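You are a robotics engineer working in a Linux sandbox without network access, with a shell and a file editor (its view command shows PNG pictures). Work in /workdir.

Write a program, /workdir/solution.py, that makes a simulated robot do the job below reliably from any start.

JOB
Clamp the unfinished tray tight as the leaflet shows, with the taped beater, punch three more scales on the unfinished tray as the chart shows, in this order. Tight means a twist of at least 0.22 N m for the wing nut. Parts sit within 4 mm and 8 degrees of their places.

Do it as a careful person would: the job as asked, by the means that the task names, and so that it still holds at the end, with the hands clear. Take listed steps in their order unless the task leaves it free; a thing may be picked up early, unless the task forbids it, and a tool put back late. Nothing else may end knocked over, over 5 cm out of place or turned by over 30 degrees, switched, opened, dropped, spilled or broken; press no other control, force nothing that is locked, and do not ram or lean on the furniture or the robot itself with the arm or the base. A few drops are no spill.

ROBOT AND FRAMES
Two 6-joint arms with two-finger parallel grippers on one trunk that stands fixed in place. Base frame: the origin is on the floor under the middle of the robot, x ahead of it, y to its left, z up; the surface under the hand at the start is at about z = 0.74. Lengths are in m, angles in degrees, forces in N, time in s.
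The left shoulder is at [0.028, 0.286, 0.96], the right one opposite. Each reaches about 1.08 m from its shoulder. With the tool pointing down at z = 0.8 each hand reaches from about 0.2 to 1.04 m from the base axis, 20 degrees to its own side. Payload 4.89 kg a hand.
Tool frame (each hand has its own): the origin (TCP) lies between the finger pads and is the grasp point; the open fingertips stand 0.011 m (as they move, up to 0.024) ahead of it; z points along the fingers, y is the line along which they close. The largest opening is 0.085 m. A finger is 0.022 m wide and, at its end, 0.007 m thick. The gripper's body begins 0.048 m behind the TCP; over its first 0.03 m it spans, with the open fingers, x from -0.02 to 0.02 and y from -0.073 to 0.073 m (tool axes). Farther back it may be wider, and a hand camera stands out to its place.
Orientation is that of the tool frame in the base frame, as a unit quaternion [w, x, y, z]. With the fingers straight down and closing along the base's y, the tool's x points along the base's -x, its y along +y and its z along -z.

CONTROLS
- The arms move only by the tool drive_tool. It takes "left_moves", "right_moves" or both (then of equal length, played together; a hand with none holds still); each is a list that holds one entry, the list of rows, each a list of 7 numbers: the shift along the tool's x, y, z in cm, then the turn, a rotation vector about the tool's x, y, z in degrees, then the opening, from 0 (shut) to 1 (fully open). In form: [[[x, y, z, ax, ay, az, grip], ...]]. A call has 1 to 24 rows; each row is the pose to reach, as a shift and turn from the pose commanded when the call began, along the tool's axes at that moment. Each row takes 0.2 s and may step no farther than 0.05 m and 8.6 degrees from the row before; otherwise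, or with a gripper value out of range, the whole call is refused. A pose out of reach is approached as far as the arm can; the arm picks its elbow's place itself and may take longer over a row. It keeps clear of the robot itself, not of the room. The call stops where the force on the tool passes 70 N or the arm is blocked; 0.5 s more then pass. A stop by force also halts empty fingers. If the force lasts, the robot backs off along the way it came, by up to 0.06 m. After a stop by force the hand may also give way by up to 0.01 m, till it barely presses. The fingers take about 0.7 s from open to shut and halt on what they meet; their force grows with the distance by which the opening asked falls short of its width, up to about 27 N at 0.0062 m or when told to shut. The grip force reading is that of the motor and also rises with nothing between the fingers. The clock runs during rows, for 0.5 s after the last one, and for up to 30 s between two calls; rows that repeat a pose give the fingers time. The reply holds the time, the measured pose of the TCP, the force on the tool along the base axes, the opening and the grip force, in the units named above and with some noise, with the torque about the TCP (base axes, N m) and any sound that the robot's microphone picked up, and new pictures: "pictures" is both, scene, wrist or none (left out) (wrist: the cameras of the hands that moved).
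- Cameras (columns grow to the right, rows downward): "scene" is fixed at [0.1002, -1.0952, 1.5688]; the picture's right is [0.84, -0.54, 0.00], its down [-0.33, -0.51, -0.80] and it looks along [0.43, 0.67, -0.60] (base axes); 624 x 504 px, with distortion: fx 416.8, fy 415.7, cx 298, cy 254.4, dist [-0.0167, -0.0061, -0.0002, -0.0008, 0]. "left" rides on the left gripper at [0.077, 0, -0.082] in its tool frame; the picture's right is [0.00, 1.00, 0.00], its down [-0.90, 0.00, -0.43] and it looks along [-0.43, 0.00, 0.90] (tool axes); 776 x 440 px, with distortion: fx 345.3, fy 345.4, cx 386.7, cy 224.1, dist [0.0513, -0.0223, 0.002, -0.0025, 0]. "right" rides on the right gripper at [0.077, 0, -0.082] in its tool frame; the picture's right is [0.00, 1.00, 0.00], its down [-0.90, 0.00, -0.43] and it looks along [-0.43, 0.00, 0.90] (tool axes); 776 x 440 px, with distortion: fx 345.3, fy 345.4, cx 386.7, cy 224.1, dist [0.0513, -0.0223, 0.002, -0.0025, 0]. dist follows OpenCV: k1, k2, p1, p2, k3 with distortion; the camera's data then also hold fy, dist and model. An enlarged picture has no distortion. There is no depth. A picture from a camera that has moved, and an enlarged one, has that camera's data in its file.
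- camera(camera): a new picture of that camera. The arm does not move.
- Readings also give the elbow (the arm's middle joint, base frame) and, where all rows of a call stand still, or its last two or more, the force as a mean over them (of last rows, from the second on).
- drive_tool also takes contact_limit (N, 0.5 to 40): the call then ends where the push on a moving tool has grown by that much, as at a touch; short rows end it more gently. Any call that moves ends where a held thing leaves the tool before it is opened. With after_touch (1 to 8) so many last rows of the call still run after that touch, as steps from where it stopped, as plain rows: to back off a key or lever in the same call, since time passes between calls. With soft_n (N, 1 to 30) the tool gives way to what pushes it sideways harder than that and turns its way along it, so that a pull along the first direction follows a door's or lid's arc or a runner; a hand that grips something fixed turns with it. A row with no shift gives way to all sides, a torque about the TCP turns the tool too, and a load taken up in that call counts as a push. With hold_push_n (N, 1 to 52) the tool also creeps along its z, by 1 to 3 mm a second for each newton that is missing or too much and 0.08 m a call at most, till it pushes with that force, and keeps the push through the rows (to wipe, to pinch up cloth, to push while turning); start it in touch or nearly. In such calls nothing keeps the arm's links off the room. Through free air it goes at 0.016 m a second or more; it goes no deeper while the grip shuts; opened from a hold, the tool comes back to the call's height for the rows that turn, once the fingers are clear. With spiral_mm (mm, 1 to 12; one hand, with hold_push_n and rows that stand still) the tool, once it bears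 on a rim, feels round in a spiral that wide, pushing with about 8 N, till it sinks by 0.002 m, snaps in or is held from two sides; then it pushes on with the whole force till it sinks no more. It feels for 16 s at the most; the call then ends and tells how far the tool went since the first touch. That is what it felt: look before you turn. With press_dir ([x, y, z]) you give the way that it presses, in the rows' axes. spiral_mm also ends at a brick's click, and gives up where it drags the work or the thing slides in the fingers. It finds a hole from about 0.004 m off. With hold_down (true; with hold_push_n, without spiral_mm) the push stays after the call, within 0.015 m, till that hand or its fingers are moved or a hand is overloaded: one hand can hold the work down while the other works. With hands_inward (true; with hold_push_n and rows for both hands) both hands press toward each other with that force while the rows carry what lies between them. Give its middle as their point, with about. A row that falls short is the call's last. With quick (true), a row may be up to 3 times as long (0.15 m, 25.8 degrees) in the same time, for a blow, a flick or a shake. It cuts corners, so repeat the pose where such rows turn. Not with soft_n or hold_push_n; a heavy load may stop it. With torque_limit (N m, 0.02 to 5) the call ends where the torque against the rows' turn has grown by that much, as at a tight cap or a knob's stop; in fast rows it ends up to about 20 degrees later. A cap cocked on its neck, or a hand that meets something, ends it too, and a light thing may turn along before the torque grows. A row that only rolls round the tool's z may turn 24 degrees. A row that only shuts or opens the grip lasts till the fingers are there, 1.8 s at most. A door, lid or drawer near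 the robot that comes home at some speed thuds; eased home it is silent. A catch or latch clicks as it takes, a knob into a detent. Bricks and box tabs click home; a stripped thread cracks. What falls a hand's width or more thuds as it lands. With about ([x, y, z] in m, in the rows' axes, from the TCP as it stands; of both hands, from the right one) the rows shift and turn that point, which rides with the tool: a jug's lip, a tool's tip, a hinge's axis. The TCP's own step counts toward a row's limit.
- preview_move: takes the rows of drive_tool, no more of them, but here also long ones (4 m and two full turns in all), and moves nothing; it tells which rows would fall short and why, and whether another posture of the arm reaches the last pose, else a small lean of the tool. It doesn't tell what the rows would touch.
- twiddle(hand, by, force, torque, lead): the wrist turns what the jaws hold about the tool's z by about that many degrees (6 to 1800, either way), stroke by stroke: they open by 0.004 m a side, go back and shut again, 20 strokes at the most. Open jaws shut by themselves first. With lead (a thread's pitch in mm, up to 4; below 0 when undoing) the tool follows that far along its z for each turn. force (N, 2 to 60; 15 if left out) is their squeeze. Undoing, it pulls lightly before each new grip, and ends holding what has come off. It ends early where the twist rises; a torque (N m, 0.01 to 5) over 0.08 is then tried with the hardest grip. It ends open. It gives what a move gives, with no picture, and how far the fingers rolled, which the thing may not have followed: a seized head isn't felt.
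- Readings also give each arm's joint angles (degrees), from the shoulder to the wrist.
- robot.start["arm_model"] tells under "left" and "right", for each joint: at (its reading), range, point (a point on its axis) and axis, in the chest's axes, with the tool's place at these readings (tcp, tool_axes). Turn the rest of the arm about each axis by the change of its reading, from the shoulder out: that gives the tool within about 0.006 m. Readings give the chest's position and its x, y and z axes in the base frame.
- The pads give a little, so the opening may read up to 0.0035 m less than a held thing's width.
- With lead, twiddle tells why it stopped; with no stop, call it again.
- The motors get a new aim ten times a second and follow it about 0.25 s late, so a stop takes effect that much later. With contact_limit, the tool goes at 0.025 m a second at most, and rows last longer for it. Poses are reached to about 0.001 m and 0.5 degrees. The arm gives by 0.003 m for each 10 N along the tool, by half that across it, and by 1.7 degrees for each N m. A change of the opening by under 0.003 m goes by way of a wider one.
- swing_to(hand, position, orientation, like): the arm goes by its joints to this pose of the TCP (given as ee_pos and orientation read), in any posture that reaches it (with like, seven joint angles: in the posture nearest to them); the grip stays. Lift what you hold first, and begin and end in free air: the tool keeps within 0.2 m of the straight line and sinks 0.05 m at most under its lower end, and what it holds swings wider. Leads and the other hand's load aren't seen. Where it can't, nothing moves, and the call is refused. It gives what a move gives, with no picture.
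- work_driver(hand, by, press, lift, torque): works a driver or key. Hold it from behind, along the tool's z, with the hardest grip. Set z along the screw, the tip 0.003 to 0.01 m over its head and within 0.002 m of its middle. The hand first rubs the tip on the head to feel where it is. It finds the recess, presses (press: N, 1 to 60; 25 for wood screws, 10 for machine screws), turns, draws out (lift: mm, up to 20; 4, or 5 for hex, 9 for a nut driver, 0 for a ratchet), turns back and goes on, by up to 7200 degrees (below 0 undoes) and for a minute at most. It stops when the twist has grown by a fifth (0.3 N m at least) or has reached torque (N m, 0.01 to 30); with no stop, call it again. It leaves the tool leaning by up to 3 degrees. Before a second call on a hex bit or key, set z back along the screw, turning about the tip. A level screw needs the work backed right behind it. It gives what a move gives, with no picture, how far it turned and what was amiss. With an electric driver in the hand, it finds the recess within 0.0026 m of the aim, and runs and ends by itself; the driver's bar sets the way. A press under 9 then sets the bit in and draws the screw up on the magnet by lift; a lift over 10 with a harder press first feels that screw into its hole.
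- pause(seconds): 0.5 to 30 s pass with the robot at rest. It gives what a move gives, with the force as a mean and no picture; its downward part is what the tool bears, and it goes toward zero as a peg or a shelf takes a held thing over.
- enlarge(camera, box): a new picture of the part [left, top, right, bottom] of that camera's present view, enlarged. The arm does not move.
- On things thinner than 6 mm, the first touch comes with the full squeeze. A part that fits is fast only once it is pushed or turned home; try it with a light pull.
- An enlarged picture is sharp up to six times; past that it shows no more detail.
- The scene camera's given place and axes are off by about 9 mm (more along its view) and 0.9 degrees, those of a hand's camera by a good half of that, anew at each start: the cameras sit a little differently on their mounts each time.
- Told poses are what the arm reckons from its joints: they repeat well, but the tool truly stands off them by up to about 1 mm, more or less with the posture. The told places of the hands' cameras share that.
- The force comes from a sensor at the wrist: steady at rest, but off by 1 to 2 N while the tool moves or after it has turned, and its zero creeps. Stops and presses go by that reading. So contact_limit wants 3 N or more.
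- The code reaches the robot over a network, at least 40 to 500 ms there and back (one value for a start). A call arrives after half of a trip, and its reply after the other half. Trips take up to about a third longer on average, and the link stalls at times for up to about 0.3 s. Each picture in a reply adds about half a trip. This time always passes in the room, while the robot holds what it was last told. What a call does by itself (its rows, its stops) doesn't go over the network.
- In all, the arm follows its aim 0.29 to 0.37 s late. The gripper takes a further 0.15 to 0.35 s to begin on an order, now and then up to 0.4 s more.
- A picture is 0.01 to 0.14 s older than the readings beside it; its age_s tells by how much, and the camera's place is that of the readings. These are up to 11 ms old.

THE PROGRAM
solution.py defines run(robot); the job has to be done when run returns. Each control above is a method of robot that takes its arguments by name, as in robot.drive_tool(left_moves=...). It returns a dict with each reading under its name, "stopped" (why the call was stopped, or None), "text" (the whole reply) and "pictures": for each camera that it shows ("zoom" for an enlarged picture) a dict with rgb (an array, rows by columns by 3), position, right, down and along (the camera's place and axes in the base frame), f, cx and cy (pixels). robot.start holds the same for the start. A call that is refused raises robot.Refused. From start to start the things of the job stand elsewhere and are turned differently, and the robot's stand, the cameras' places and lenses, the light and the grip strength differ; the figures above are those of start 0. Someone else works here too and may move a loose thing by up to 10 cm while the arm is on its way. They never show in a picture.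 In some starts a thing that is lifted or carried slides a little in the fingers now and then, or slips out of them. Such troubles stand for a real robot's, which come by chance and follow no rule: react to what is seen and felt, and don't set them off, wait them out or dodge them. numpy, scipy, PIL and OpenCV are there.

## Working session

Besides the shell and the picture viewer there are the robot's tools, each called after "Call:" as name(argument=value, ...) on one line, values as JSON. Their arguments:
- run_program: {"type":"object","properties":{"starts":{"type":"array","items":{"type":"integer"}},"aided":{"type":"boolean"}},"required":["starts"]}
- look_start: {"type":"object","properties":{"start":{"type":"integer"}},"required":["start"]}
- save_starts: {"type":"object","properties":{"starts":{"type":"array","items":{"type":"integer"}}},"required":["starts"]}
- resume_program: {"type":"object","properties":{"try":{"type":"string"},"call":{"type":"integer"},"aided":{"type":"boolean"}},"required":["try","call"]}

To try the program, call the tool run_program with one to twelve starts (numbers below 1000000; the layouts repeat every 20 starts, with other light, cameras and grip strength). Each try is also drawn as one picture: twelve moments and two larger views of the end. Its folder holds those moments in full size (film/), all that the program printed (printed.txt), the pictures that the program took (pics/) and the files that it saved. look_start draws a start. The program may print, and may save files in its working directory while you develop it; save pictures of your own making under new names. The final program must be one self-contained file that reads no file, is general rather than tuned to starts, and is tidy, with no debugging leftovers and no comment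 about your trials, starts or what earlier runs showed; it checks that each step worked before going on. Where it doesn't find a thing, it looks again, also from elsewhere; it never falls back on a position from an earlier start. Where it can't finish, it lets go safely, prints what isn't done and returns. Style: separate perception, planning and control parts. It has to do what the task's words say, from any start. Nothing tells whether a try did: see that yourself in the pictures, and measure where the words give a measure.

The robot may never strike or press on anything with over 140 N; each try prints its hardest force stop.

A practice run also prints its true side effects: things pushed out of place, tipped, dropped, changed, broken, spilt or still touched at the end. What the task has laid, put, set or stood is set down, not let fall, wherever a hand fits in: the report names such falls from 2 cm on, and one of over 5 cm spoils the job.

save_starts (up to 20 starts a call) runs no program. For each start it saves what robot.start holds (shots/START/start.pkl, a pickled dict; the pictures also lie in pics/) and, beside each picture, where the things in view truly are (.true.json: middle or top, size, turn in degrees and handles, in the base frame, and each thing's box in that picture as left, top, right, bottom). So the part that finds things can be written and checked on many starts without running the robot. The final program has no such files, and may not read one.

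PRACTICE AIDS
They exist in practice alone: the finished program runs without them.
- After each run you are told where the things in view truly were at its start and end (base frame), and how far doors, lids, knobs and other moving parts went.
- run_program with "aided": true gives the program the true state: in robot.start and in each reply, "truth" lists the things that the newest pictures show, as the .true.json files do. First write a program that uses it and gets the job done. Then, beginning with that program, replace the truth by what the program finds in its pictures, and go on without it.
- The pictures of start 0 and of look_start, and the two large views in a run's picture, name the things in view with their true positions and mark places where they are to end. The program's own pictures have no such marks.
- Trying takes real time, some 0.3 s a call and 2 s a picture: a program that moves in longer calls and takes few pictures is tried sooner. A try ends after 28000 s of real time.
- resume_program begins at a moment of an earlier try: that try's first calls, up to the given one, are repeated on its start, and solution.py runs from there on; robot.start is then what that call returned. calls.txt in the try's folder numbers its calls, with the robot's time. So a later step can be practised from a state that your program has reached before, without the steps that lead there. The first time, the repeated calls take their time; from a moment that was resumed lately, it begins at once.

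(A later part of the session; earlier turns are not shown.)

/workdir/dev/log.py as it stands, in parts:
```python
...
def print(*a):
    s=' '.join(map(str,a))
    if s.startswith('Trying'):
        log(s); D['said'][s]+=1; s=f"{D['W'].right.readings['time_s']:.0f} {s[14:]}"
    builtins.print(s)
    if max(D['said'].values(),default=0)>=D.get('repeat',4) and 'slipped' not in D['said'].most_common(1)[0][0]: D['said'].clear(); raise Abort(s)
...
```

```bash
cd /workdir; cat dev/x7.py; cat src/d9_job.py; cat src/d2_clamp.py
```

```text
def drop_on_way(w,hand,goal,rng,lo=.25,hi=1):
    way=w.route(hand,goal); poses=[]
    for a,b in zip((hand.pose,*way),way): poses+=hand.arm.glide(a,b,.03,place_of(hand.hold))
    d=np.r_[0,np.cumsum([level_gap(place_of(a),place_of(b)) for a,b in zip(poses,poses[1:])])]
    k=min(np.searchsorted(d,d[-1]*rng.uniform(lo,hi)),len(poses)-1); th=hand.load
    hand.follow(poses[:max(k-2,1)]); here=inverse(hand.pose); rest=(poses[max(k-2,1):]+[poses[-1]]*6)[:6]; rest=[raised(p,poses[k][2,3]-p[2,3]) for p in rest]
    th.pose=rest[3]@hand.hold; hand.forget_load(lost=True); hand.opening=min(.085,hand.width+.02); hand.drive([here@p for p in rest]); hand.move(raised(hand.pose,.05))
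def experiment(robot):
    rng=np.random.default_rng(int(robot.start['pictures']['scene']['rgb'].astype(int).sum()))
    w=Worker(robot); w.persist(look_over,w,tries=3); A=actions(w); P=A[8].__self__; C=A[0].__self__; put=Worker.put; D['repeat']=5; D['cap']=2000
    def bad(w,hand,goal,opening):
        th=hand.load
        if th.kind in('strap','nut') and goal[2,3]>.81 and not hasattr(th,'was'):
            th.was=1; drop_on_way(w,hand,raised(goal,entry_height(w.bench,th,goal)+.012)@inverse(hand.hold),rng,.3); raise Trouble('slipped*')
        return put(w,hand,goal,opening)
    Worker.put=bad; A[0]()
    th=w.bench.all(rng.choice(['nut','strap']))[0]; th.was=1; keep=C.keep_in_reach
    w.persist(w.bring,th,[w.bench.board@shift(.142,rng.uniform(-.04,.04),0)@turn(Z,a) for a in (90,-90)],.005,20)
    C.keep_in_reach=lambda p:p is th or keep(p)
    A[1]()
    try: w.push_free(th)
    except Trouble as e: print('push',e); w.free_hands()
    for a in A[2:4]:
        try: a()
        except Trouble as e: print('FAILED',e); w.free_hands()
    try:
        for k in range(2):
            w.persist(lambda:(w.persist(P.house_punch),P.take_punch()),recover=P.put_tools_down)
            try: drop_on_way(w,w.left,raised(P.tray.pose@slot_pose(2,-8),.04)@inverse(w.left.hold),rng,0.1,.6)
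            except Trouble as e: log('x',e)
            log('DROP punch',show=True)
        w.persist(P.house_punch)
    except Trouble as e: print('FAILED',e)
    w.stand_back()
patch(Worker,'push_free',lambda r,w,t:log('PUSH',r,t.kind,ps(inverse(w.bench.board)@shift(t.middle()-place_of(t.pose))@t.pose),show=True))
# ---- The job ---------------------------------------------------------------------------

STEPS = ("lay the pad", "lay the tray", "lay the straps", "start the wing nuts", "tighten the wing nuts",
         "punch the first scale", "punch the second scale", "punch the third scale", "put the tools back",
         "see that the tray still sits in its place")


def look_over(worker):
    worker.survey()
    for thing in worker.bench.things:
        if thing.lost:
            worker.search(worker.right, thing)
    worker.measure_studs()
    return True


def actions(worker):
    """What is done for each of the steps."""
    clamping, punching = Clamping(worker), Punching(worker)
    return [clamping.lay_pad, clamping.lay_tray, clamping.lay_straps, clamping.start_nuts, clamping.tighten_nuts,
            *(functools.partial(punching.punch_scale, row) for row in ROWS), punching.put_tools_back,
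            clamping.check_tray]


def run(robot):
    worker, undone = Worker(robot), list(STEPS)
    try:
        worker.persist(look_over, worker, tries=3)
        for step, action in zip(STEPS, actions(worker)):
            try:
                action()
                undone.remove(step)
            except Flaw as flaw:
                print(f"Going on, though {flaw}.")
    except Trouble as trouble:
        print(f"Giving up: {trouble}.")
    finally:
        worker.stand_back()
        print(f"Not done: {', '.join(undone)}." if undone else "The tray is clamped and three scales are punched.")
# ---- Clamping the tray -----------------------------------------------------------------

THREAD_START, NUT_SEAT, THREAD_PITCH = -0.0152, -0.0227, 0.00125
FORK_PLAY = 44
TIGHT = 0.42


def rolls(angle, step):
    return [turn(Z, part) for part in np.linspace(0, angle, int(np.ceil(abs(angle) / step)) + 1)[1:]]


def screwed(nut, angle):
    """A nut's pose after it has been turned clockwise by this angle."""
    return raised(nut, -THREAD_PITCH * angle / 360) @ turn(Z, -angle)


class Clamping:
    """The leaflet's steps: the pad, the tray, two straps, two wing nuts."""

    def __init__(self, worker):
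        self.worker, self.bench, self.hand = worker, worker.bench, worker.right
        self.tray_seat = self.bench.board @ shift(0, 0, BOARD_TOP + PAD_TOP) @ turn(Z, -90)
        self.nuts = []

    def seats(self, kind, stud):
        stud = shift(place_of(stud)) @ turn(Z, yaw_of(self.bench.board) + 90)
        if kind == "strap":
            return any_yaw(raised(stud, HEEL_TOP - STUD_TOP), 180)
        return any_yaw(raised(stud, THREAD_START), 30)

    def lay_pad(self):
        goals = any_yaw(raised(self.bench.board, BOARD_TOP), 30)
        self.worker.persist(self.worker.bring, self.bench.one("pad"), goals, 0.003, 16)

    def keep_in_reach(self, part):
        """Lay a part aside if the tray, once it is on the pad, would leave no room to take it."""
        if part.lost:
            self.worker.search(self.hand, part)
        later = self.worker.scene(self.hand).after({self.bench.one("tray"): self.tray_seat})
        if plan_transfer(later, self.hand.arm, part, self.seats(part.kind, self.bench.studs[0])):
            return True
        self.worker.lay_aside(part, [self.bench, later])
        return False

    def seat_tray(self, tray):
        """Set the tray on the pad, then push it to the very middle with the fingertips at its rim."""
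        hand, middle = self.hand, place_of(self.tray_seat)
        if not self.worker.bring(tray, [self.tray_seat], 0.011, 5):
            return False
        if not is_near(tray.pose, self.tray_seat, 0.0016, 5):
            for way in heading(np.arange(45.0, 360, 90)):
                if (place_of(tray.pose) - middle) @ way > 0.0008:
                    rim = middle + (TRAY_RADIUS + 0.0092) * way + (TRAY_TOP + 0.015) * Z
                    goal = hand_pose(rim, wrap(bearing(way), 180))
                    hand.opening = 0.002
                    self.worker.travel(hand, shift(0.016 * way) @ goal)
                    hand.touch(goal, 15.0, 0.002)
                    hand.move(shift(0.008 * way) @ goal, shift(0.008 * way + HOVER * Z) @ goal)
            self.worker.inspect(hand, tray, self.tray_seat)
        return not tray.lost and is_near(tray.pose, self.tray_seat, 0.002, 5)

    def lay_tray(self):
        for part in self.bench.all("nut") + self.bench.all("strap"):
            self.worker.persist(self.keep_in_reach, part)
        self.worker.persist(self.seat_tray, self.bench.one("tray"))

    def fit_pair(self, kind, angle):
        """Put one part of this kind over each stud, the left one on the left."""
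        parts = sorted(self.bench.all(kind), key=lambda part: -part.pose[1, 3])
        for part, stud in zip(parts, self.bench.studs):
            self.worker.persist(self.worker.bring, part, self.seats(kind, stud), 0.003, angle)
        return parts

    def lay_straps(self):
        self.fit_pair("strap", 6)

    def start_nuts(self):
        self.nuts = list(zip(self.fit_pair("nut", 16), self.bench.studs))

    def over_nut(self, nut, stud, offset, lowest):
        """The upright hand on the stud's axis at the nut's height, turned by offset from its wings."""
        ahead = bearing(place_of(stud) - self.hand.arm.base) - 15
        yaw = ahead + lowest + (yaw_of(nut.pose) + offset - ahead - lowest) % 180
        return hand_pose((*stud[:2, 3], nut.pose[2, 3] + 0.0285), yaw), yaw - ahead - lowest

    def reach_nut(self, nut, stud, offset, lowest, opening):
        """See how the wings stand and bring the open fingers down round them."""
        hand = self.hand
        hand.opening = 0.06
        self.worker.travel(hand, raised(self.over_nut(nut, stud, offset, lowest)[0], HOVER))
        score, pose = wing_pose(nut.pose, hand.view(nut.middle(), 0.045))
        if score < 0.3:
            raise Trouble("the wing nut is not to be seen on its stud")
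        nut.pose = pose
        goal, stroke = self.over_nut(nut, stud, offset, lowest)
        hand.opening = opening
        hand.move(raised(goal, 0.03), step=0.04)
        if hand.touch(goal, 8.0, 0.004):
            raise Trouble("the fingers met the wing nut")
        return stroke

    def run_down(self, nut, stud):
        """Turn a nut by half turns, pinched by its wing tips, till it all but bears on its strap."""
        hand = self.hand
        stroke = self.reach_nut(nut, stud, 90, -90, 0.058)
        back = [shift(0, 0, THREAD_PITCH * angle / 360) @ turn(Z, -angle) for angle in np.linspace(0, 180, 9)]
        hand.grip(0)
        while hand.width > 0.04:
            left = (nut.pose[2, 3] - stud[2, 3] - NUT_SEAT) / THREAD_PITCH * 360
            before, stroke = hand.pose, np.clip(left, 1, stroke)
            stiff = hand.drive(rolls(stroke, 23), torque_limit=0.45)
            turned = apart(before, hand.pose)[1]
            nut.pose = screwed(nut.pose, turned)
            if stiff or left - turned < 10:
                break
            stroke = 180
            hand.drive(back + back[-1:] * 2, [0.058] * 10 + [0])
        hand.grip(0.058)
        hand.move(raised(hand.pose, 0.04))
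        return nut.pose[2, 3] - stud[2, 3] < NUT_SEAT + THREAD_PITCH / 2

    def tighten(self, nut, stud, most):
        """Turn a nut by this angle at most, the fingers a fork behind its wings. Gives the twist felt."""
        hand = self.hand
        most = min(self.reach_nut(nut, stud, 0, -20, 0.028) + 125, FORK_PLAY + most)
        first = hand.arm.attitude(hand.pose)[2]
        hand.drive(rolls(30, 15) + [turn(Z, 30)] * 2)
        idle = hand.reading("ft_torque")[2]
        hand.drive(rolls(most - 30, max(2.2, (most - 30) / 23)), torque_limit=0.2)
        for _ in range(30):
            hand.drive([turn(Z, 2)] * 3)
            twist, turned = hand.reading("ft_torque")[2] - idle, first - hand.arm.attitude(hand.pose)[2]
            if twist >= TIGHT or turned > most:
                break
        nut.pose = screwed(nut.pose, max(turned - FORK_PLAY, 0))
        hand.drive(rolls(-30, 15))
        hand.move(raised(hand.pose, 0.04))
        return twist

    def tighten_nuts(self):
        """Bring both nuts down, then tighten them in turns, a little at a time, so that the tray stays level."""
        for nut in self.nuts:
            self.worker.persist(self.run_down, *nut, tries=4)
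        twists = [TIGHT / 2] * 2
        for nut in self.nuts[::-1] * 8:
            twists.append(self.tighten(*nut, 100 if max(twists[-2:]) < 0.08 else 35))
            if min(twists[-3:]) >= TIGHT:
                return self.check_tray()
        raise Trouble("the wing nuts do not come tight")

    def tray_sits(self, tray):
        self.worker.inspect(self.hand, tray, self.tray_seat)
        return not tray.lost and is_near(tray.pose, self.tray_seat, 0.004, 8)

    def check_tray(self):
        self.worker.persist(self.tray_sits, self.bench.one("tray"), tries=2)
```

```bash
cd /workdir; ls runs/052_start103 runs/052_start103/film; grep -n "call 23[3-9]\|call 24" runs/052_start103/log.txt | cut -c1-220;  grep -n "call 27[0-9]\|call 28" runs/052_start105/log.txt | cut -c1-220; sed -n 1,60p dev/lib.py | cut -c1-200
```

```text
runs/052_start103:
calls.txt
film
film.png
log.txt
pics
printed.txt
solution.py
states.pkl
views.pkl

runs/052_start103/film:
00_0s.png
01_25s.png
02_48s.png
03_105s.png
04_141s.png
05_182s.png
06_249s.png
07_319s.png
08_416s.png
09_516s.png
10_663s.png
11_796s.png
108: 761.8    call 277 ['contact_limit'] stopped in row 3 (right hand): the force on the tool changed by as much as was asked; the commanded pose now l 
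import glob,pickle,time,sys,os
import numpy as np
np.set_printoptions(precision=4,suppress=True,linewidth=170)
for _f in sorted(glob.glob('/workdir/src/*.py')): exec(compile(open(_f).read(),_f,'exec'))
S37=[20,21,22,23,26,29,30,31,32,33,35,38]
def raw37(s): return pickle.load(open(f'/workdir/runs/037_start{s}/o.pkl','rb'))
def load37(s):
    d=raw37(s); m=pickle.load(open(f'/workdir/runs/037_start{s}/mount.pkl','rb'))
    return {n:View(p,p['tool'][:3,3],p['width'],m['left' if n in('l0','l1') else 'right']) for n,p in d.items() if n!='truth'},d
def u8(a,lo=0,hi=255):
    a=np.clip((np.asarray(a,float)-lo)/(hi-lo)*255,0,255).astype(np.uint8); return np.ascontiguousarray(np.dstack([a]*3) if a.ndim==2 else a)
def mont(ims,cols,name='a',W=1600,labels=None):
    w=W//cols; h=int(max(i.shape[0]/i.shape[1] for i in ims)*w); out=[]
    for k,i in enumerate(ims):
        i=cv2.resize(u8(i),(w,int(w*i.shape[0]/i.shape[1])),interpolation=cv2.INTER_AREA if i.shape[1]>w else cv2.INTER_LINEAR); o=np.zeros((h,w,3),np.uint8); o[:len(i)]=i[:h]
        if labels: cv2.putText(o,str(labels[k]),(3,14),0,.45,(0,255,0),1)
        out.append(o)
    while len(out)%cols: out.append(out[0]*0)
    cv2.imwrite(f'/workdir/view/{name}.png',np.vstack([np.hstack(out[i:i+cols]) for i in range(0,len(out),cols)])[...,::-1])
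def dots(im,px,c=(0,255,0),r=1):
    for p in np.reshape(px,(-1,2)):
        if abs(p).max()<5000: cv2.circle(im,(int(p[0]*16),int(p[1]*16)),int(r*16),c,-1,cv2.LINE_AA,4)
    return im
def load37(s):
    d=raw37(s); m=pickle.load(open(f'/workdir/runs/037_start{s}/mount.pkl','rb'))
    V={n:View(p,p['tool'][:3,3],p['width'],m['left' if n in('l0','l1') else 'right']) for n,p in d.items() if n!='truth'}
    w=wood_tint([V[f'r{i}'] for i in range(8)]); wl=wood_tint([V['l0'],V['l1']])
    for n,v in V.items(): v.wood=wl if n in('l0','l1') else w
    return V,d
def tpose(t): return shift(t['centre'][:2],t['foot_top_z'][0])@turn(Z,t['yaw'])
def draw(v,shape,pose,im=None,c=(0,255,0),r=1,crop=None):
    im=u8(v.rgb*(.6+.4*v.clear[...,None])) if im is None else im; P=[]
    for cue,p,n in shape.outline(pose,v): P.append(v.project(moved(pose,p))); dots(im,P[-1],c,r)
    if crop and P:
        P=np.vstack(P); m=(P.min(0)+P.max(0))/2; h=int(np.ptp(P,axis=0).max()*crop); im=cv2.getRectSubPix(im,(h,h),tuple(map(float,m)))
    return im
import json
def true_bench(s):
    th={}
    for c in ['scene','left','right']:
        for t in json.load(open(f'/workdir/shots/{s}/pics/000_{c}.true.json'))['things']: th[(t['name'],str(t.get('centre')))]=t
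    T=[t for t in th.values() if t['name'].split()[-1] in BULKS]
    P=[t for t in T if 'punch' in t['name']]
    if not P: return None,None
    P=P[0]['centre']; B=shift(P[0]-.184,P[1]-.16,TABLE); g=Grid(*BENCH,.005); x,y=g.xy[...,0],g.xy[...,1]
    b=Bench(B,g,(x>B[0,3]-.2)&(x<B[0,3]+.58)&(y<B[1,3]+.34)); b.block=shift(P[:2],TABLE); b.things=[Thing(t['name'].split()[-1],tpose(t)) for t in T]
    b.note_tall_things((x>B[0,3]+.58)|((x>B[0,3]+.36)&(abs(y-B[1,3])<.22)))
    return b,pickle.load(open(f'/workdir/shots/{s}/start.pkl','rb'))
def runviews(run,s):
    d=pickle.load(open(f'/workdir/runs/{run:03d}_start{s}/views.pkl','rb')); out={}
    for n,e in d.items():
        p=dict(e['pic']); p['rgb']=cv2.imdecode(p['rgb'],1); v=View(p,*e['args']); v.truth=e['truth']; v.things=e['things']; v.side=e['side']; v.extra=e.get('extra'); out[n]=v
    return out
def vtruth(v,kind,near=None):
    c=[t for t in v.truth if kind in t['name']]; near=place_of(v.tool) if near is None else near
    return min(c,key=lambda t:np.linalg.norm(t['centre']-near))

def loadpv(f='pv44.pkl'):
    out={}
    for k,d in pickle.load(open('/workdir/dev/'+f,'rb')).items():
```

```bash
cd /workdir; cat src/b4_bench.py
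```

```text
# ---- What is known of the bench -------------------------------------------------------

BULKS = {"pad": (PAD_OUTER, PAD_OUTER, PAD_TOP), "tray": (TRAY_RADIUS, TRAY_RADIUS, TRAY_TOP),
         "strap": (*STRAP_HALF, STRAP_TOP), "nut": (NUT_SPAN / 2, 0.0105, NUT_TOP),
         "beater": (*BEATER_HALF, BEATER_TOP), "punch": (SLEEVE_RADIUS, SLEEVE_RADIUS, PUNCH_LENGTH)}
CARD_HEIGHT, LEAFLET_SLOPE = 0.28, 0.35


def lattice(spans, counts):
    return box(*[np.linspace(*span, count) for span, count in zip(spans, counts)])


def as_balls(points):
    return np.c_[points, np.zeros(len(points))]


def moved_balls(pose, balls):
    return np.c_[moved(pose, balls[:, :3]), balls[:, 3]]


def is_standing(kind, pose):
    return kind == "punch" and tilt_of(pose) < 18


def is_on_edge(kind, pose):
    return tilt_of(pose) > 150 if kind == "nut" else kind in ("strap", "beater") and abs(tilt_of(pose) - 90) < 20


def lies_loose(kind, pose):
    return kind in SMALL and not is_standing(kind, pose)


class Thing:
    """A loose thing: where it was at first, and where it was last seen."""

    def __init__(self, kind, pose):
        self.kind, self.home, self.pose = kind, pose, pose
        self.held = self.handled = self.lost = self.fallen = False
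        self.failed_grasps = []
        half_x, half_y, height = BULKS[kind]
        if kind in ROUND:
            self.skin = lathe(*itertools.product(np.linspace(0.02, half_x, 8), (0, height)), count=40)
        else:
            self.skin = lattice(((-half_x, half_x), (-half_y, half_y), (0, height)), (15, 3, 5))

    def middle(self):
        return moved(self.pose, BULKS[self.kind][2] / 2 * Z)


class Bench:
    """What is known of the bench: the table, the board with its fittings, the loose things, the wall."""

    def __init__(self, board, grid, top):
        self.board, self.grid = board, grid
        self.studs = [board @ shift(0, side * STUD_Y, STUD_TOP) for side in (1, -1)]
        self.block = None
        self.things = []
        self.other_arm = np.zeros((0, 4))
        self.inland = cv2.distanceTransform(np.pad(top, 1).astype(np.uint8), cv2.DIST_L2, 5)[1:-1, 1:-1]
        self.fronts = np.full(len(top), grid.xy[0, -1, 0])

    def all(self, kind):
        return [thing for thing in self.things if thing.kind == kind]

    def one(self, kind):
        return self.all(kind)[0]

    def after(self, changes):
        """The bench as it will be once these things are at other poses (None: in the hand)."""
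        future = copy.copy(self)
        future.things = [thing for thing in self.things if thing not in changes]
        future.things += [Thing(thing.kind, pose) for thing, pose in changes.items() if pose is not None]
        return future

    def with_arm(self, balls):
        """The bench with the other arm over it."""
        crowded = copy.copy(self)
        crowded.other_arm = balls
        return crowded

    def from_edge(self, points):
        """How far these points are inside the table's edge."""
        return map_coordinates(self.inland.T, self.grid.cells(np.atleast_2d(points)).T, order=1) * self.grid.cell

    def note_tall_things(self, hidden):
        """Behind the board, whatever hides the table and is not a known thing is a card or the wall."""
        points = self.grid.points(TABLE + 0.005).reshape(-1, 3)
        unknown = (self.gaps(points) > 0.03) & (points[:, 0] > self.board[0, 3] + 0.2)
        tall = cv2.morphologyEx((hidden & unknown.reshape(hidden.shape)).astype(np.uint8),
                                cv2.MORPH_OPEN, np.ones((5, 5)))
        on_table = self.inland.max(1) * self.grid.cell > 0.04
        fronts = np.where(tall > 0, self.grid.xy[..., 0], self.fronts[:, None]).min(1)
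        wall = np.percentile(fronts[on_table], 60)
        self.fronts = minimum_filter1d(np.where(on_table, np.minimum(fronts, wall), wall), 9)

    def front(self, y):
        return np.interp(y, self.grid.xy[:, 0, 1], self.fronts)

    def blocks(self, without=()):
        """All that stands on the table: (pose, half length, half width, height, form)."""
        blocks = [(self.board, *BOARD_HALF, BOARD_TOP, "box")]
        blocks += [(self.board @ turn(Z, angle) @ shift(0.102, 0, 0), 0.008, 0.008, BOARD_TOP + 0.016, "box")
                   for angle in (45, 135, 225, 315)]
        for side in (1, -1):
            blocks += [(self.board @ shift(0, side * STUD_Y, 0), 0.008, 0.008, STUD_TOP, "post"),
                       (self.board @ shift(0, side * HEEL_Y, 0), 0.019, 0.011, HEEL_TOP, "box")]
        if self.block is not None:
            blocks.append((self.block, BLOCK_HALF, BLOCK_HALF, BLOCK_TOP, "box"))
        return blocks + [(thing.pose, *BULKS[thing.kind], thing.kind)
                         for thing in self.things if not thing.held and thing not in without]

    def gaps(self, points, without=(), height_gain=1.0):
        """Each point's distance from the nearest thing on the table, below zero inside one."""
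        least = np.full(len(points), np.inf)
        for pose, half_x, half_y, top, form in self.blocks(without):
            x, y, z = ((points - pose[:3, 3]) @ pose[:3, :3]).T
            sides, bottom = (abs(x) - half_x, abs(y) - half_y), 0.0
            if form in ("post", "pad", "tray"):
                radius = np.hypot(x, y)
                sides = radius - half_x, (PAD_INNER if form == "pad" else -1.0) - radius
                if form == "tray":
                    top = tray_height(radius + 0.006)
                    bottom = tray_height(radius) - tray_height(0)
            beyond = np.array([*sides, np.maximum(z - top, bottom - z) * height_gain])
            outside = np.sqrt((np.maximum(beyond, 0) ** 2).sum(0))
            least = np.minimum(least, outside + np.minimum(beyond.max(0), 0))
        return least

    def room(self, balls, without=()):
        """The least room round these balls. Heights are sure, so room under a point counts fourfold."""
        (x, y, z), radii = balls[:, :3].T, balls[:, 3]
        gain = np.where(radii > 0, 1.0, 4.0)
        slope = LEAFLET_SLOPE * (abs(y - self.board[1, 3]) < 0.3)
        card = np.maximum(self.front(y) + slope * (z - TABLE) - x, z - TABLE - CARD_HEIGHT)
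        arm = (cdist(balls[:, :3], self.other_arm[:, :3]) - self.other_arm[:, 3]).min(1, initial=np.inf)
        rooms = [(z - TABLE) * gain, card, self.fronts.max() - x, arm, self.gaps(balls[:, :3], without, gain)]
        return float((np.min(rooms, 0) - radii).min())

    def vacant(self, points, without=()):
        """Which of these points are over the table and in no known thing."""
        flat = [thing for thing in self.things if thing.kind in ROUND or thing.lost]
        return ((points[:, 2] > self.ground(points[:, :2], without)) & (self.from_edge(points) > 0)
                & (self.gaps(points, (*flat, *without)) > 0) & (points[:, 0] < self.front(points[:, 1])))

    def over_tray(self, points):
        """Which of these points are in the tray or higher than its rim, so that it cannot hide them."""
        x, y, z = moved(inverse(self.one("tray").pose), points).T
        return (z > tray_height(np.hypot(x, y))) | self.one("tray").lost

    def sees(self, eye, point):
        """Whether nothing large stands between the eye and a place."""
        sight = point + np.outer(np.arange(0.025, 0.2, 0.004), unit(eye - point))
        return self.gaps(sight, [thing for thing in self.things if thing.lost or thing.kind in SMALL]).min() > 0.004

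    def ground(self, xy, without=()):
        """The height of what a thing would lie on at these places."""
        points = np.concatenate([xy, np.zeros_like(xy[..., :1])], -1)
        on_board = (abs(moved(inverse(self.board), points)[..., :2]) < BOARD_HALF).all(-1)
        heights = TABLE + BOARD_TOP * on_board
        for thing in self.things:
            if thing.kind in ROUND and not thing.held and thing not in without:
                radius = np.linalg.norm(xy - thing.pose[:2, 3], axis=-1)
                inner, top = (0, tray_height(radius)) if thing.kind == "tray" else (PAD_INNER, PAD_TOP)
                covered = (radius >= inner) & (radius < BULKS[thing.kind][0])
                heights = np.maximum(heights, covered * (thing.pose[2, 3] + top))
        return heights
```

```bash
cd /workdir/dev; python - <<'E'
import cv2,numpy as np
a=cv2.imread('/workdir/runs/052_start103/film/11_796s.png')
import glob
b=cv2.imread(sorted(glob.glob('/workdir/runs/052_start105/film/*'))[-1])
cv2.imwrite('/workdir/view/a.png',np.hstack([a,b]));print(a.shape)
E
sed -n 60,100p lib.py | cut -c1-220
```

```text
(400, 640, 3)
    for k,d in pickle.load(open('/workdir/dev/'+f,'rb')).items():
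        v=View.__new__(View); v.__dict__.update(d); v.rgb=v.rgb.astype(np.float32); out[k]=v
    return out
def survey_views(run,s):
    V=runviews(run,s); sv=list(V.values())[:10]; st=pickle.load(open(f'/workdir/runs/{run:03d}_start{s}/states.pkl','rb'))
    ms={}
    for n,e in pickle.load(open(f'/workdir/runs/{run:03d}_start{s}/views.pkl','rb')).items():
        if e['args'][2] is not None: ms.setdefault(e['side'],e['args'][2:])
    sv=[v for v in sv if v.side in ms]
    for v in sv: v.wood=ms[v.side][1]; v.set_mount(ms[v.side][0])
    return sv,st,V
def state_bench(run,s,name='tighten_nuts'):
    d=dict(pickle.load(open(f'/workdir/runs/{run:03d}_start{s}/states.pkl','rb'))[name]['bench']); b=Bench(d['board'],Grid(*BENCH,.005),d.pop('inland'))
    T=d.pop('things'); b.__dict__.update(d)
    for t in T: b.things.append(Thing(t['kind'],t['pose'])); b.things[-1].home=t['home']
    return b
def arms(s):
    st=pickle.load(open(f'/workdir/shots/{s%20}/start.pkl','rb')); return Arm('left',st),Arm('right',st)

def mkview(e):
    p=dict(e['pic']); p['rgb']=cv2.imdecode(p['rgb'],1); v=View(p,*e['args']); v.truth=e['truth']; v.side=e['side']; return v
def mkbench(d):
    d=dict(d); b=Bench(d['board'],Grid(*BENCH,.005),d.pop('inland')); T=d.pop('things'); b.__dict__.update(d)
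    for t in T: b.things.append(Thing(t['kind'],t['pose'])); b.things[-1].home=t['home']
    return b
_DR={}
def drop(i,f='drops46.pkl'):
    if f not in _DR: _DR[f]=pickle.load(open('/workdir/dev/'+f,'rb'))
    c=_DR[f][i]; b=mkbench(c['state']['bench']); th=b.things[c['state']['index']]; th.lost=True
    return b,th,[mkview(e) for e in c['far']],[mkview(e) for e in c['near']],c['state']['truth']
def crop(v,p,r,im=None):
    h=int(2*r/v.pixel_size(p)); return cv2.getRectSubPix(u8(v.rgb) if im is None else im,(h,h),tuple(map(float,v.project(p))))

def spinset():
    out=[]
    for d,n,a,b in pickle.load(open('/workdir/dev/sp47.pkl','rb')):
        V=[mkview(a),mkview(b)]; p=[p for k,p in b['things'] if k=='punch'][0]; p=V[0].tool@inverse(V[1].tool)@p
        out.append((d[-2:]+'.'+str(n),p,V,45*round(wrap(vtruth(V[0],'punch')['yaw']-yaw_of(p))/45)))
    for k,v in loadpv('lp44.pkl').items():
        p=[p for kk,p in v.things if kk=='punch'][0]
        if v.opening>.02 or v.opening<.005 or p[2,3]<.79: continue
```

View /workdir/view/a.png

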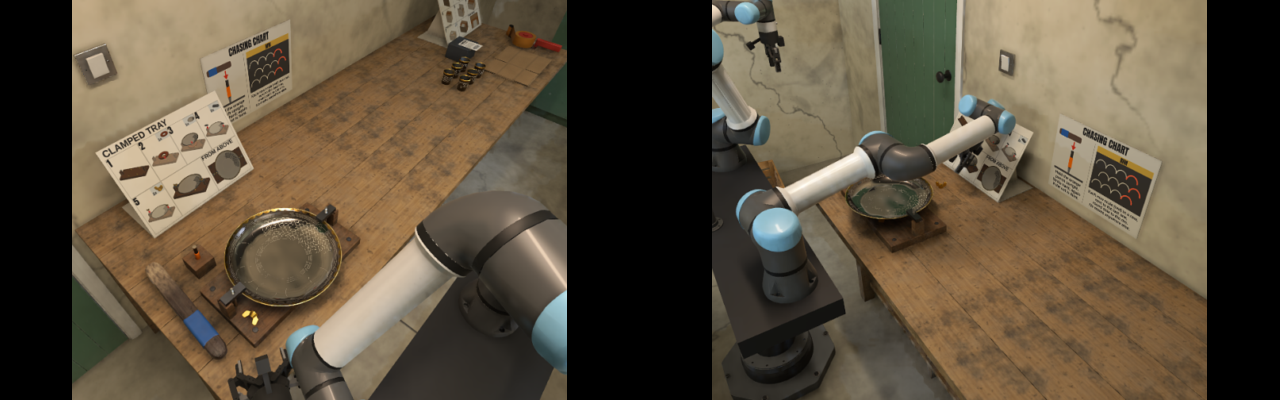

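```bash
cd /workdir/dev; cat ed.py; cat t47.py | cut -c1-240; cat ../src/a0_geometry.py
```

```text
def sub(f,a,b,n=1):
    import glob
    p=glob.glob(f'/workdir/src/{f}*')[0]; s=open(p).read()
    assert s.count(a)>=1,('missing',f,a[:60]); assert n!=1 or s.count(a)==1,('many',f,a[:60])
    open(p,'w').write(s.replace(a,b))
def between(f,a,b,new):
    import glob
    p=glob.glob(f'/workdir/src/{f}*')[0]; s=open(p).read(); i=s.index(a); j=s.index(b,i+1) if b else len(s)
    open(p,'w').write(s[:i]+new+s[j:])
from lib import *
from multiprocessing import Pool
def setup(s=92):
    b=state_bench(48,s); L,R=arms(s); return b,L,R
def sample_pose(b,kind,rng):
    th=b.all(kind)[-1]; sk=np.vstack([c for c,_ in SHAPES[kind].solids]) if kind=='nut' else th.skin
    while True:
        xy=b.board[:2,3]+(rng.uniform(-.2,.26),rng.uniform(-.26,.26)) if kind!='punch' else b.board[:2,3]+(rng.uniform(0,.26),rng.uniform(-.05,.26))
        k=rng.choice(len(RESTS[kind]),p={'strap':(.8,.2),'nut':(.1,.8,.1),'punch':(1,)}[kind]); rest=turn(Z,rng.uniform(0,360))@RESTS[kind][k]
        p=shift(xy-middle_of(kind,rest)[:2],b.ground(xy,(b.one('tray'),)))@rest; P=moved(p,sk)
        if level_gap(np.r_[xy,0],place_of(b.board))>.13 and b.gaps(P+.002*Z,(th,)).min()>0: return th,p,k
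def one(i):
    rng=np.random.default_rng(i); b,L,R=setup((92,83,89)[i%3]); kind=SMALL[i//3%3]; th,th.pose,k=sample_pose(b,kind,rng); t0=time.time(); out='none'
    for lying in (RESTS[kind][0],th.pose)[is_on_edge(kind,th.pose):]:
        for A,O,side in((R,L,'left'),(L,R,'right')):
            if out=='none':
                p=plan_transfer(b.with_arm(arm_bulk(O,REST[side],None)),A,th,aside_goals([b],th,lying),True)
                if p: out='c%d'%p[0].cost
    return i,kind,k,(th.middle()-place_of(b.board)),out,time.time()-t0
if __name__=='__main__':
    with Pool(2) as P:
        R=[]; t0=time.time()
        for r in P.imap(one,range(400)):
            R.append(r)
            if time.time()-t0>500: break
    pickle.dump(R,open('mc.pkl','wb'))
    import collections
    for kind in SMALL: print(kind,collections.Counter(r[4] for r in R if r[1]==kind),np.mean([r[5] for r in R if r[1]==kind]))
    for r in R:
        if r[4]=='none': print(r[0],r[1],r[2],r[3].round(3),round(np.hypot(*r[3][:2]),3))
"""Clamp the tray as the leaflet shows, then punch three scales as the chart shows.

The file has four parts: geometry and the sizes of the things, perception (pictures to poses),
planning (grasps and routes that keep clear of the room), and control (hands, skills, the job).
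Lengths are in m and angles in degrees; a pose is a 4 x 4 matrix in the base frame.
"""
import contextlib
import copy
import functools
import itertools
from collections import namedtuple

import cv2
import numpy as np
from numpy.lib.stride_tricks import sliding_window_view
from scipy.ndimage import map_coordinates, minimum_filter1d, uniform_filter1d
from scipy.optimize import least_squares
from scipy.spatial.distance import cdist
from scipy.spatial.transform import Rotation

# ======================================================================================
# Geometry
# ======================================================================================

X, Y, Z = np.eye(3)
DOWN = np.diag([-1.0, 1.0, -1.0, 1.0])


def unit(v):
    return v / np.maximum(np.linalg.norm(v, axis=-1, keepdims=True), 1e-12)


def wrap(angle, period=360.0):
    return (angle + period / 2) % period - period / 2


def heading(angle):
    """The level unit vector(s) at this angle from the x axis."""
    a = np.radians(angle)
    return np.stack([np.cos(a), np.sin(a), np.zeros_like(a)], -1)


def bearing(v):
    return float(np.degrees(np.arctan2(v[1], v[0])))


def shift(*offset):
    pose = np.eye(4)
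    pose[:3, 3] = np.hstack(offset)
    return pose


def turn(axis, angle):
    pose = np.eye(4)
    pose[:3, :3] = cv2.Rodrigues(np.asarray(axis, float) * np.radians(angle))[0]
    return pose


def screw(motion):
    """The pose that six numbers stand for: a shift, and a rotation vector in radians."""
    return shift(motion[:3]) @ turn(motion[3:], np.degrees(1.0))


def inverse(pose):
    return np.linalg.inv(pose)


def moved(pose, points):
    return np.asarray(points, float) @ pose[:3, :3].T + pose[:3, 3]


def place_of(pose):
    return pose[:3, 3].copy()


def yaw_of(pose):
    return bearing(pose[:3, 0])


def tilt_of(pose):
    return float(np.degrees(np.arccos(np.clip(pose[2, 2], -1, 1))))


def turn_of(pose):
    return Rotation.from_matrix(pose[:3, :3]).as_rotvec(degrees=True)


def apart(a, b):
    """Distance and angle between two poses."""
    return np.linalg.norm(a[:3, 3] - b[:3, 3]), np.linalg.norm(turn_of(inverse(a) @ b))


def is_near(a, b, distance, angle):
    gap, twist = apart(a, b)
    return gap <= distance and twist <= angle


def level_gap(a, b):
    return float(np.hypot(a[0] - b[0], a[1] - b[1]))


def raised(pose, height):
    return shift(0, 0, height) @ pose


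def hand_pose(place, yaw=0.0, lean=0.0):
    """A tool pose with the fingers down, then leant so that they point toward the yaw."""
    return shift(place) @ turn(Z, yaw) @ turn(Y, -lean) @ DOWN
```

```bash
cd /workdir; cat src/d3_punch.py
```

```text
# ---- Punching the scales ---------------------------------------------------------------

ROWS = (1, 2, 3)
PUNCH_GRASP = Grasp(hand_pose(0.060 * Z, 0, 55) @ shift(0, 0, -0.012), 0.0122, 0.034)
FREE_SIDE = -45
STRIKING_SPOT, BUTT_SPOT = 0.08, -0.12
SWING = np.array([0.294, 0.147, 0, 0.147]) - 0.082
FIRST_BLOWS, MOST_BLOWS = 3, 9


def beater_over(slot, spot):
    """The level beater, across the left hand and a little away from it, with this spot on the punch."""
    return slot @ turn(Z, 90) @ shift(-spot, -0.006, PUNCH_LENGTH)


def lookout(slot):
    """Where the right hand's camera sees the punch past the beater, between the left hand's fingers."""
    return slot @ hand_pose((0.115, 0.06, 0.153), 90)


class Punching:
    """The chart's steps. The left hand stands the punch on the tray, the right one swings the beater."""

    def __init__(self, worker):
        self.worker, self.bench, self.left, self.right = worker, worker.bench, worker.left, worker.right
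        self.tray, self.punch, self.beater = map(self.bench.one, ("tray", "punch", "beater"))
        self.waiting = self.bench.board @ hand_pose((0.03, -0.45, 0.10), -20)
        self.level_hold, self.blows = None, 0

    def take_beater(self):
        hand, beater = self.right, self.beater
        for _ in range(5):
            if beater.lost:
                self.worker.search(hand, beater)
            if not beater.handled:
                beater.home = beater.pose
            plan = plan_transfer(self.worker.scene(hand), hand.arm, beater, [self.waiting @ DOWN])
            if plan:
                self.worker.take(hand, beater, plan[0])
                self.level_hold = hand.hold
                return self.worker.travel(hand, self.waiting)
            self.worker.lay_aside(beater, [self.bench])
        raise Trouble("the beater cannot be taken by its middle")

    def lay_beater(self, spots):
        hand = self.right
        grasp = Grasp(inverse(hand.hold), hand.width, hand.width + 0.010)
        for spot in spots + aside_goals([self.bench], self.beater):
            if lane_room(self.worker.scene(hand), hand.arm, grasp, spot, self.beater) > 0.004:
                return self.worker.put(hand, spot, grasp.opening)
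        raise Trouble("there is no room to lay the beater down")

    def lay_beater_back(self):
        self.lay_beater(spots_near(self.bench, self.beater, self.beater.home))

    def twist_punch(self, yaw):
        """Turn the punch in its block, pinched at its head, till its round side faces this way."""
        hand, change = self.left, wrap(yaw - yaw_of(self.punch.pose))
        if abs(change) > 8:
            flat = 45 * round((-30 - change / 2 - yaw_of(self.punch.pose)) / 45)
            self.worker.seize(hand, self.punch, Grasp(hand_pose(0.098 * Z, flat), 0.011, 0.03))
            hand.move(hand.pose @ turn(Z, -change))
            self.worker.release(hand, 0.03)

    def take_punch(self):
        """Take the punch with its round side away from the hand; if it faces another way, turn it again."""
        hand = self.left
        for _ in range(4):
            self.twist_punch(FREE_SIDE)
            self.worker.take(hand, self.punch, PUNCH_GRASP)
            views = []
            for lift in (0.055, 0.045):
                hand.move(raised(hand.pose, lift), step=0.012)
                views.insert(0, self.worker.look_at_load(hand))
            if self.holds_punch_well():
                hand.hold = hand.hold @ turn(Z, read_spin(self.punch.pose, views))
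            if self.holds_punch_well():
                return
            self.stand_punch_back()
        raise Trouble("the punch does not come to face the right way")

    def holds_punch_well(self):
        return is_near(inverse(self.left.hold), PUNCH_GRASP.pose, 0.010, 12)

    def check_punch_grip(self):
        if not self.holds_punch_well():
            raise Trouble("the punch has slid in the fingers")

    def stand_punch_back(self):
        yaw = FREE_SIDE + yaw_of(PUNCH_GRASP.pose @ self.left.hold)
        self.worker.put(self.left, self.punch.home @ turn(Z, yaw), PUNCH_GRASP.opening)

    def house_punch(self):
        """One try at having the punch stand in its block, wherever it has got to."""
        home = self.punch.home
        if self.punch.lost:
            self.worker.inspect(self.right, self.punch, home @ turn(Z, FREE_SIDE))
            self.punch.fallen = False
        return self.worker.bring(self.punch, any_yaw(home, 45), 0.005, 30, (self.left, self.right))

    def take_tools(self):
        if not self.left.load:
            self.worker.persist(self.house_punch)
        if not self.right.load:
            self.take_beater()
        if not self.left.load:
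            self.take_punch()

    def put_tools_down(self):
        """Put both tools back; failing that, set them down where there is room."""
        if self.left.load and self.right.load:
            with contextlib.suppress(Trouble):
                self.worker.travel(self.right, self.waiting)
        for hand, put_back in ((self.left, self.stand_punch_back), (self.right, self.lay_beater_back)):
            with contextlib.suppress(Trouble):
                if hand.load:
                    put_back()
            self.worker.free_hands((hand,))

    def punch_stands(self, slot, distance):
        """Look past the beater whether the punch stands upright and this near to a slot."""
        hand = self.right
        if not is_near(hand.pose, lookout(slot), 0.005, 2):
            hand.move(lookout(slot))
        view = hand.view(place_of(slot) + 0.045 * Z, 0.05)
        view.hide(self.beater.pose, [self.beater.skin], 0.002)
        tie_to_tray(view, self.tray.pose)
        score, pose = locate_punch(self.punch.pose, view, slot)
        if score < 0.35:
            raise Trouble("the punch is not where the fingers should hold it")
        self.punch.pose, self.left.hold = pose, inverse(self.left.pose) @ pose
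        self.check_punch_grip()
        return is_near(pose, slot, distance, 3)

    def stand_punch(self, slot):
        """Stand the punch upright on a slot, lightly pressed on, and see that it is truly there."""
        hand = self.left
        for height in (0.014, 0.004, 0.004, 0.004, 0.004):
            standing = slot @ inverse(hand.hold)
            hand.move(raised(hand.pose, 0.004), raised(standing, height), step=0.012)
            hand.settle()
            if not hand.follow([raised(standing, z) for z in np.arange(height, -0.008, -0.0011)], contact_limit=3.0):
                raise Trouble("the punch does not meet the tray")
            hand.follow([raised(hand.pose, -0.001)])
            if self.punch_stands(slot, 0.0007):
                return
        raise Trouble("the punch does not come to stand on its place")

    def press_beater(self, slot, spot):
        """Level the beater between the fingers by easing this spot of it onto the punch."""
        hand = self.right
        press = beater_over(slot, spot) @ inverse(self.level_hold)
        above = raised(press, 0.12)
        hand.move(raised(hand.pose, above[2, 3] - hand.pose[2, 3]), above, press, press, raised(press, 0.04))

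    def grip_is_good(self):
        """Whether the beater still lies level, and deep enough between the fingers, to take a blow."""
        hand = self.right
        self.worker.look_at_load(hand)
        first, now = inverse(self.level_hold), inverse(hand.hold)
        return is_near(first, now, 0.02, 14) and now[2, 3] - first[2, 3] < 0.008

    def renew_grip(self, slot):
        """Lay the beater down and take it anew, if it has slid."""
        if not self.grip_is_good():
            self.lay_beater([])
            self.take_beater()
            self.worker.travel(self.right, lookout(slot))
            if not self.grip_is_good():
                raise Trouble("the beater slides in the fingers")

    def strike(self, slot):
        """One blow. It knocks the beater's head up between the fingers, so its butt is pressed back after."""
        hand = self.right
        contact = beater_over(slot, STRIKING_SPOT) @ inverse(hand.hold)
        swing = [raised(contact, height) @ turn(Y, -150 * height) for height in SWING]
        hand.move(raised(hand.pose, 0.03), swing[0])
        hand.settle()
        self.left.check_load()
        if hand.follow(swing[1:], quick=True):
            raise Trouble("the blow was stopped")
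        self.blows += 1
        self.left.check_load()
        self.press_beater(slot, BUTT_SPOT)
        hand.move(lookout(slot))

    def is_cut(self, slot, neighbour):
        """Lift the punch and look whether the cut is as wide as that of the finished scale beside it.

        A reflection in the tray can hide the cuts, so it may take a look from another side.
        """
        hand = self.left
        for aside in (0, 0.035, -0.035):
            hand.move(slot @ shift(0, aside, 0.03) @ inverse(hand.hold), step=0.015)
            view = hand.view((place_of(slot) + place_of(neighbour)) / 2, 0.014)
            tie_to_tray(view, self.tray.pose)
            if cut_width(view, slot) > 0.72 * max(cut_width(view, neighbour), 0.00075):
                return True
        return False

    def cut_scale(self, slot, neighbour):
        """Strike a few blows and look; again if the cut is faint."""
        self.take_tools()
        self.worker.travel(self.left, raised(slot, 0.04) @ inverse(self.left.hold))
        self.worker.look_at_load(self.left)
        self.check_punch_grip()
        self.worker.travel(self.right, lookout(slot))
        while self.blows < FIRST_BLOWS or not self.is_cut(slot, neighbour):
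            if self.blows >= MOST_BLOWS:
                raise Flaw("a cut still looks faint after many blows")
            for blow in range(max(FIRST_BLOWS - self.blows, 2)):
                self.renew_grip(slot)
                if blow == 0 or not self.punch_stands(slot, 0.001):
                    self.stand_punch(slot)
                self.strike(slot)
        return True

    def punch_scale(self, row):
        """Add a scale at the clockwise end of a row."""
        last, self.blows = FIELD_SPANS[row][0], 0
        slots = [self.tray.pose @ slot_pose(row, index) for index in (last - 1, last)]
        self.worker.persist(self.cut_scale, *slots, recover=self.put_tools_down)

    def tools_are_home(self):
        if not self.house_punch():
            return False
        self.twist_punch(yaw_of(self.punch.home))
        return self.worker.bring(self.beater, spots_near(self.bench, self.beater, self.beater.home), 0.008, 10)

    def put_tools_back(self):
        self.put_tools_down()
        self.worker.persist(self.tools_are_home)
```

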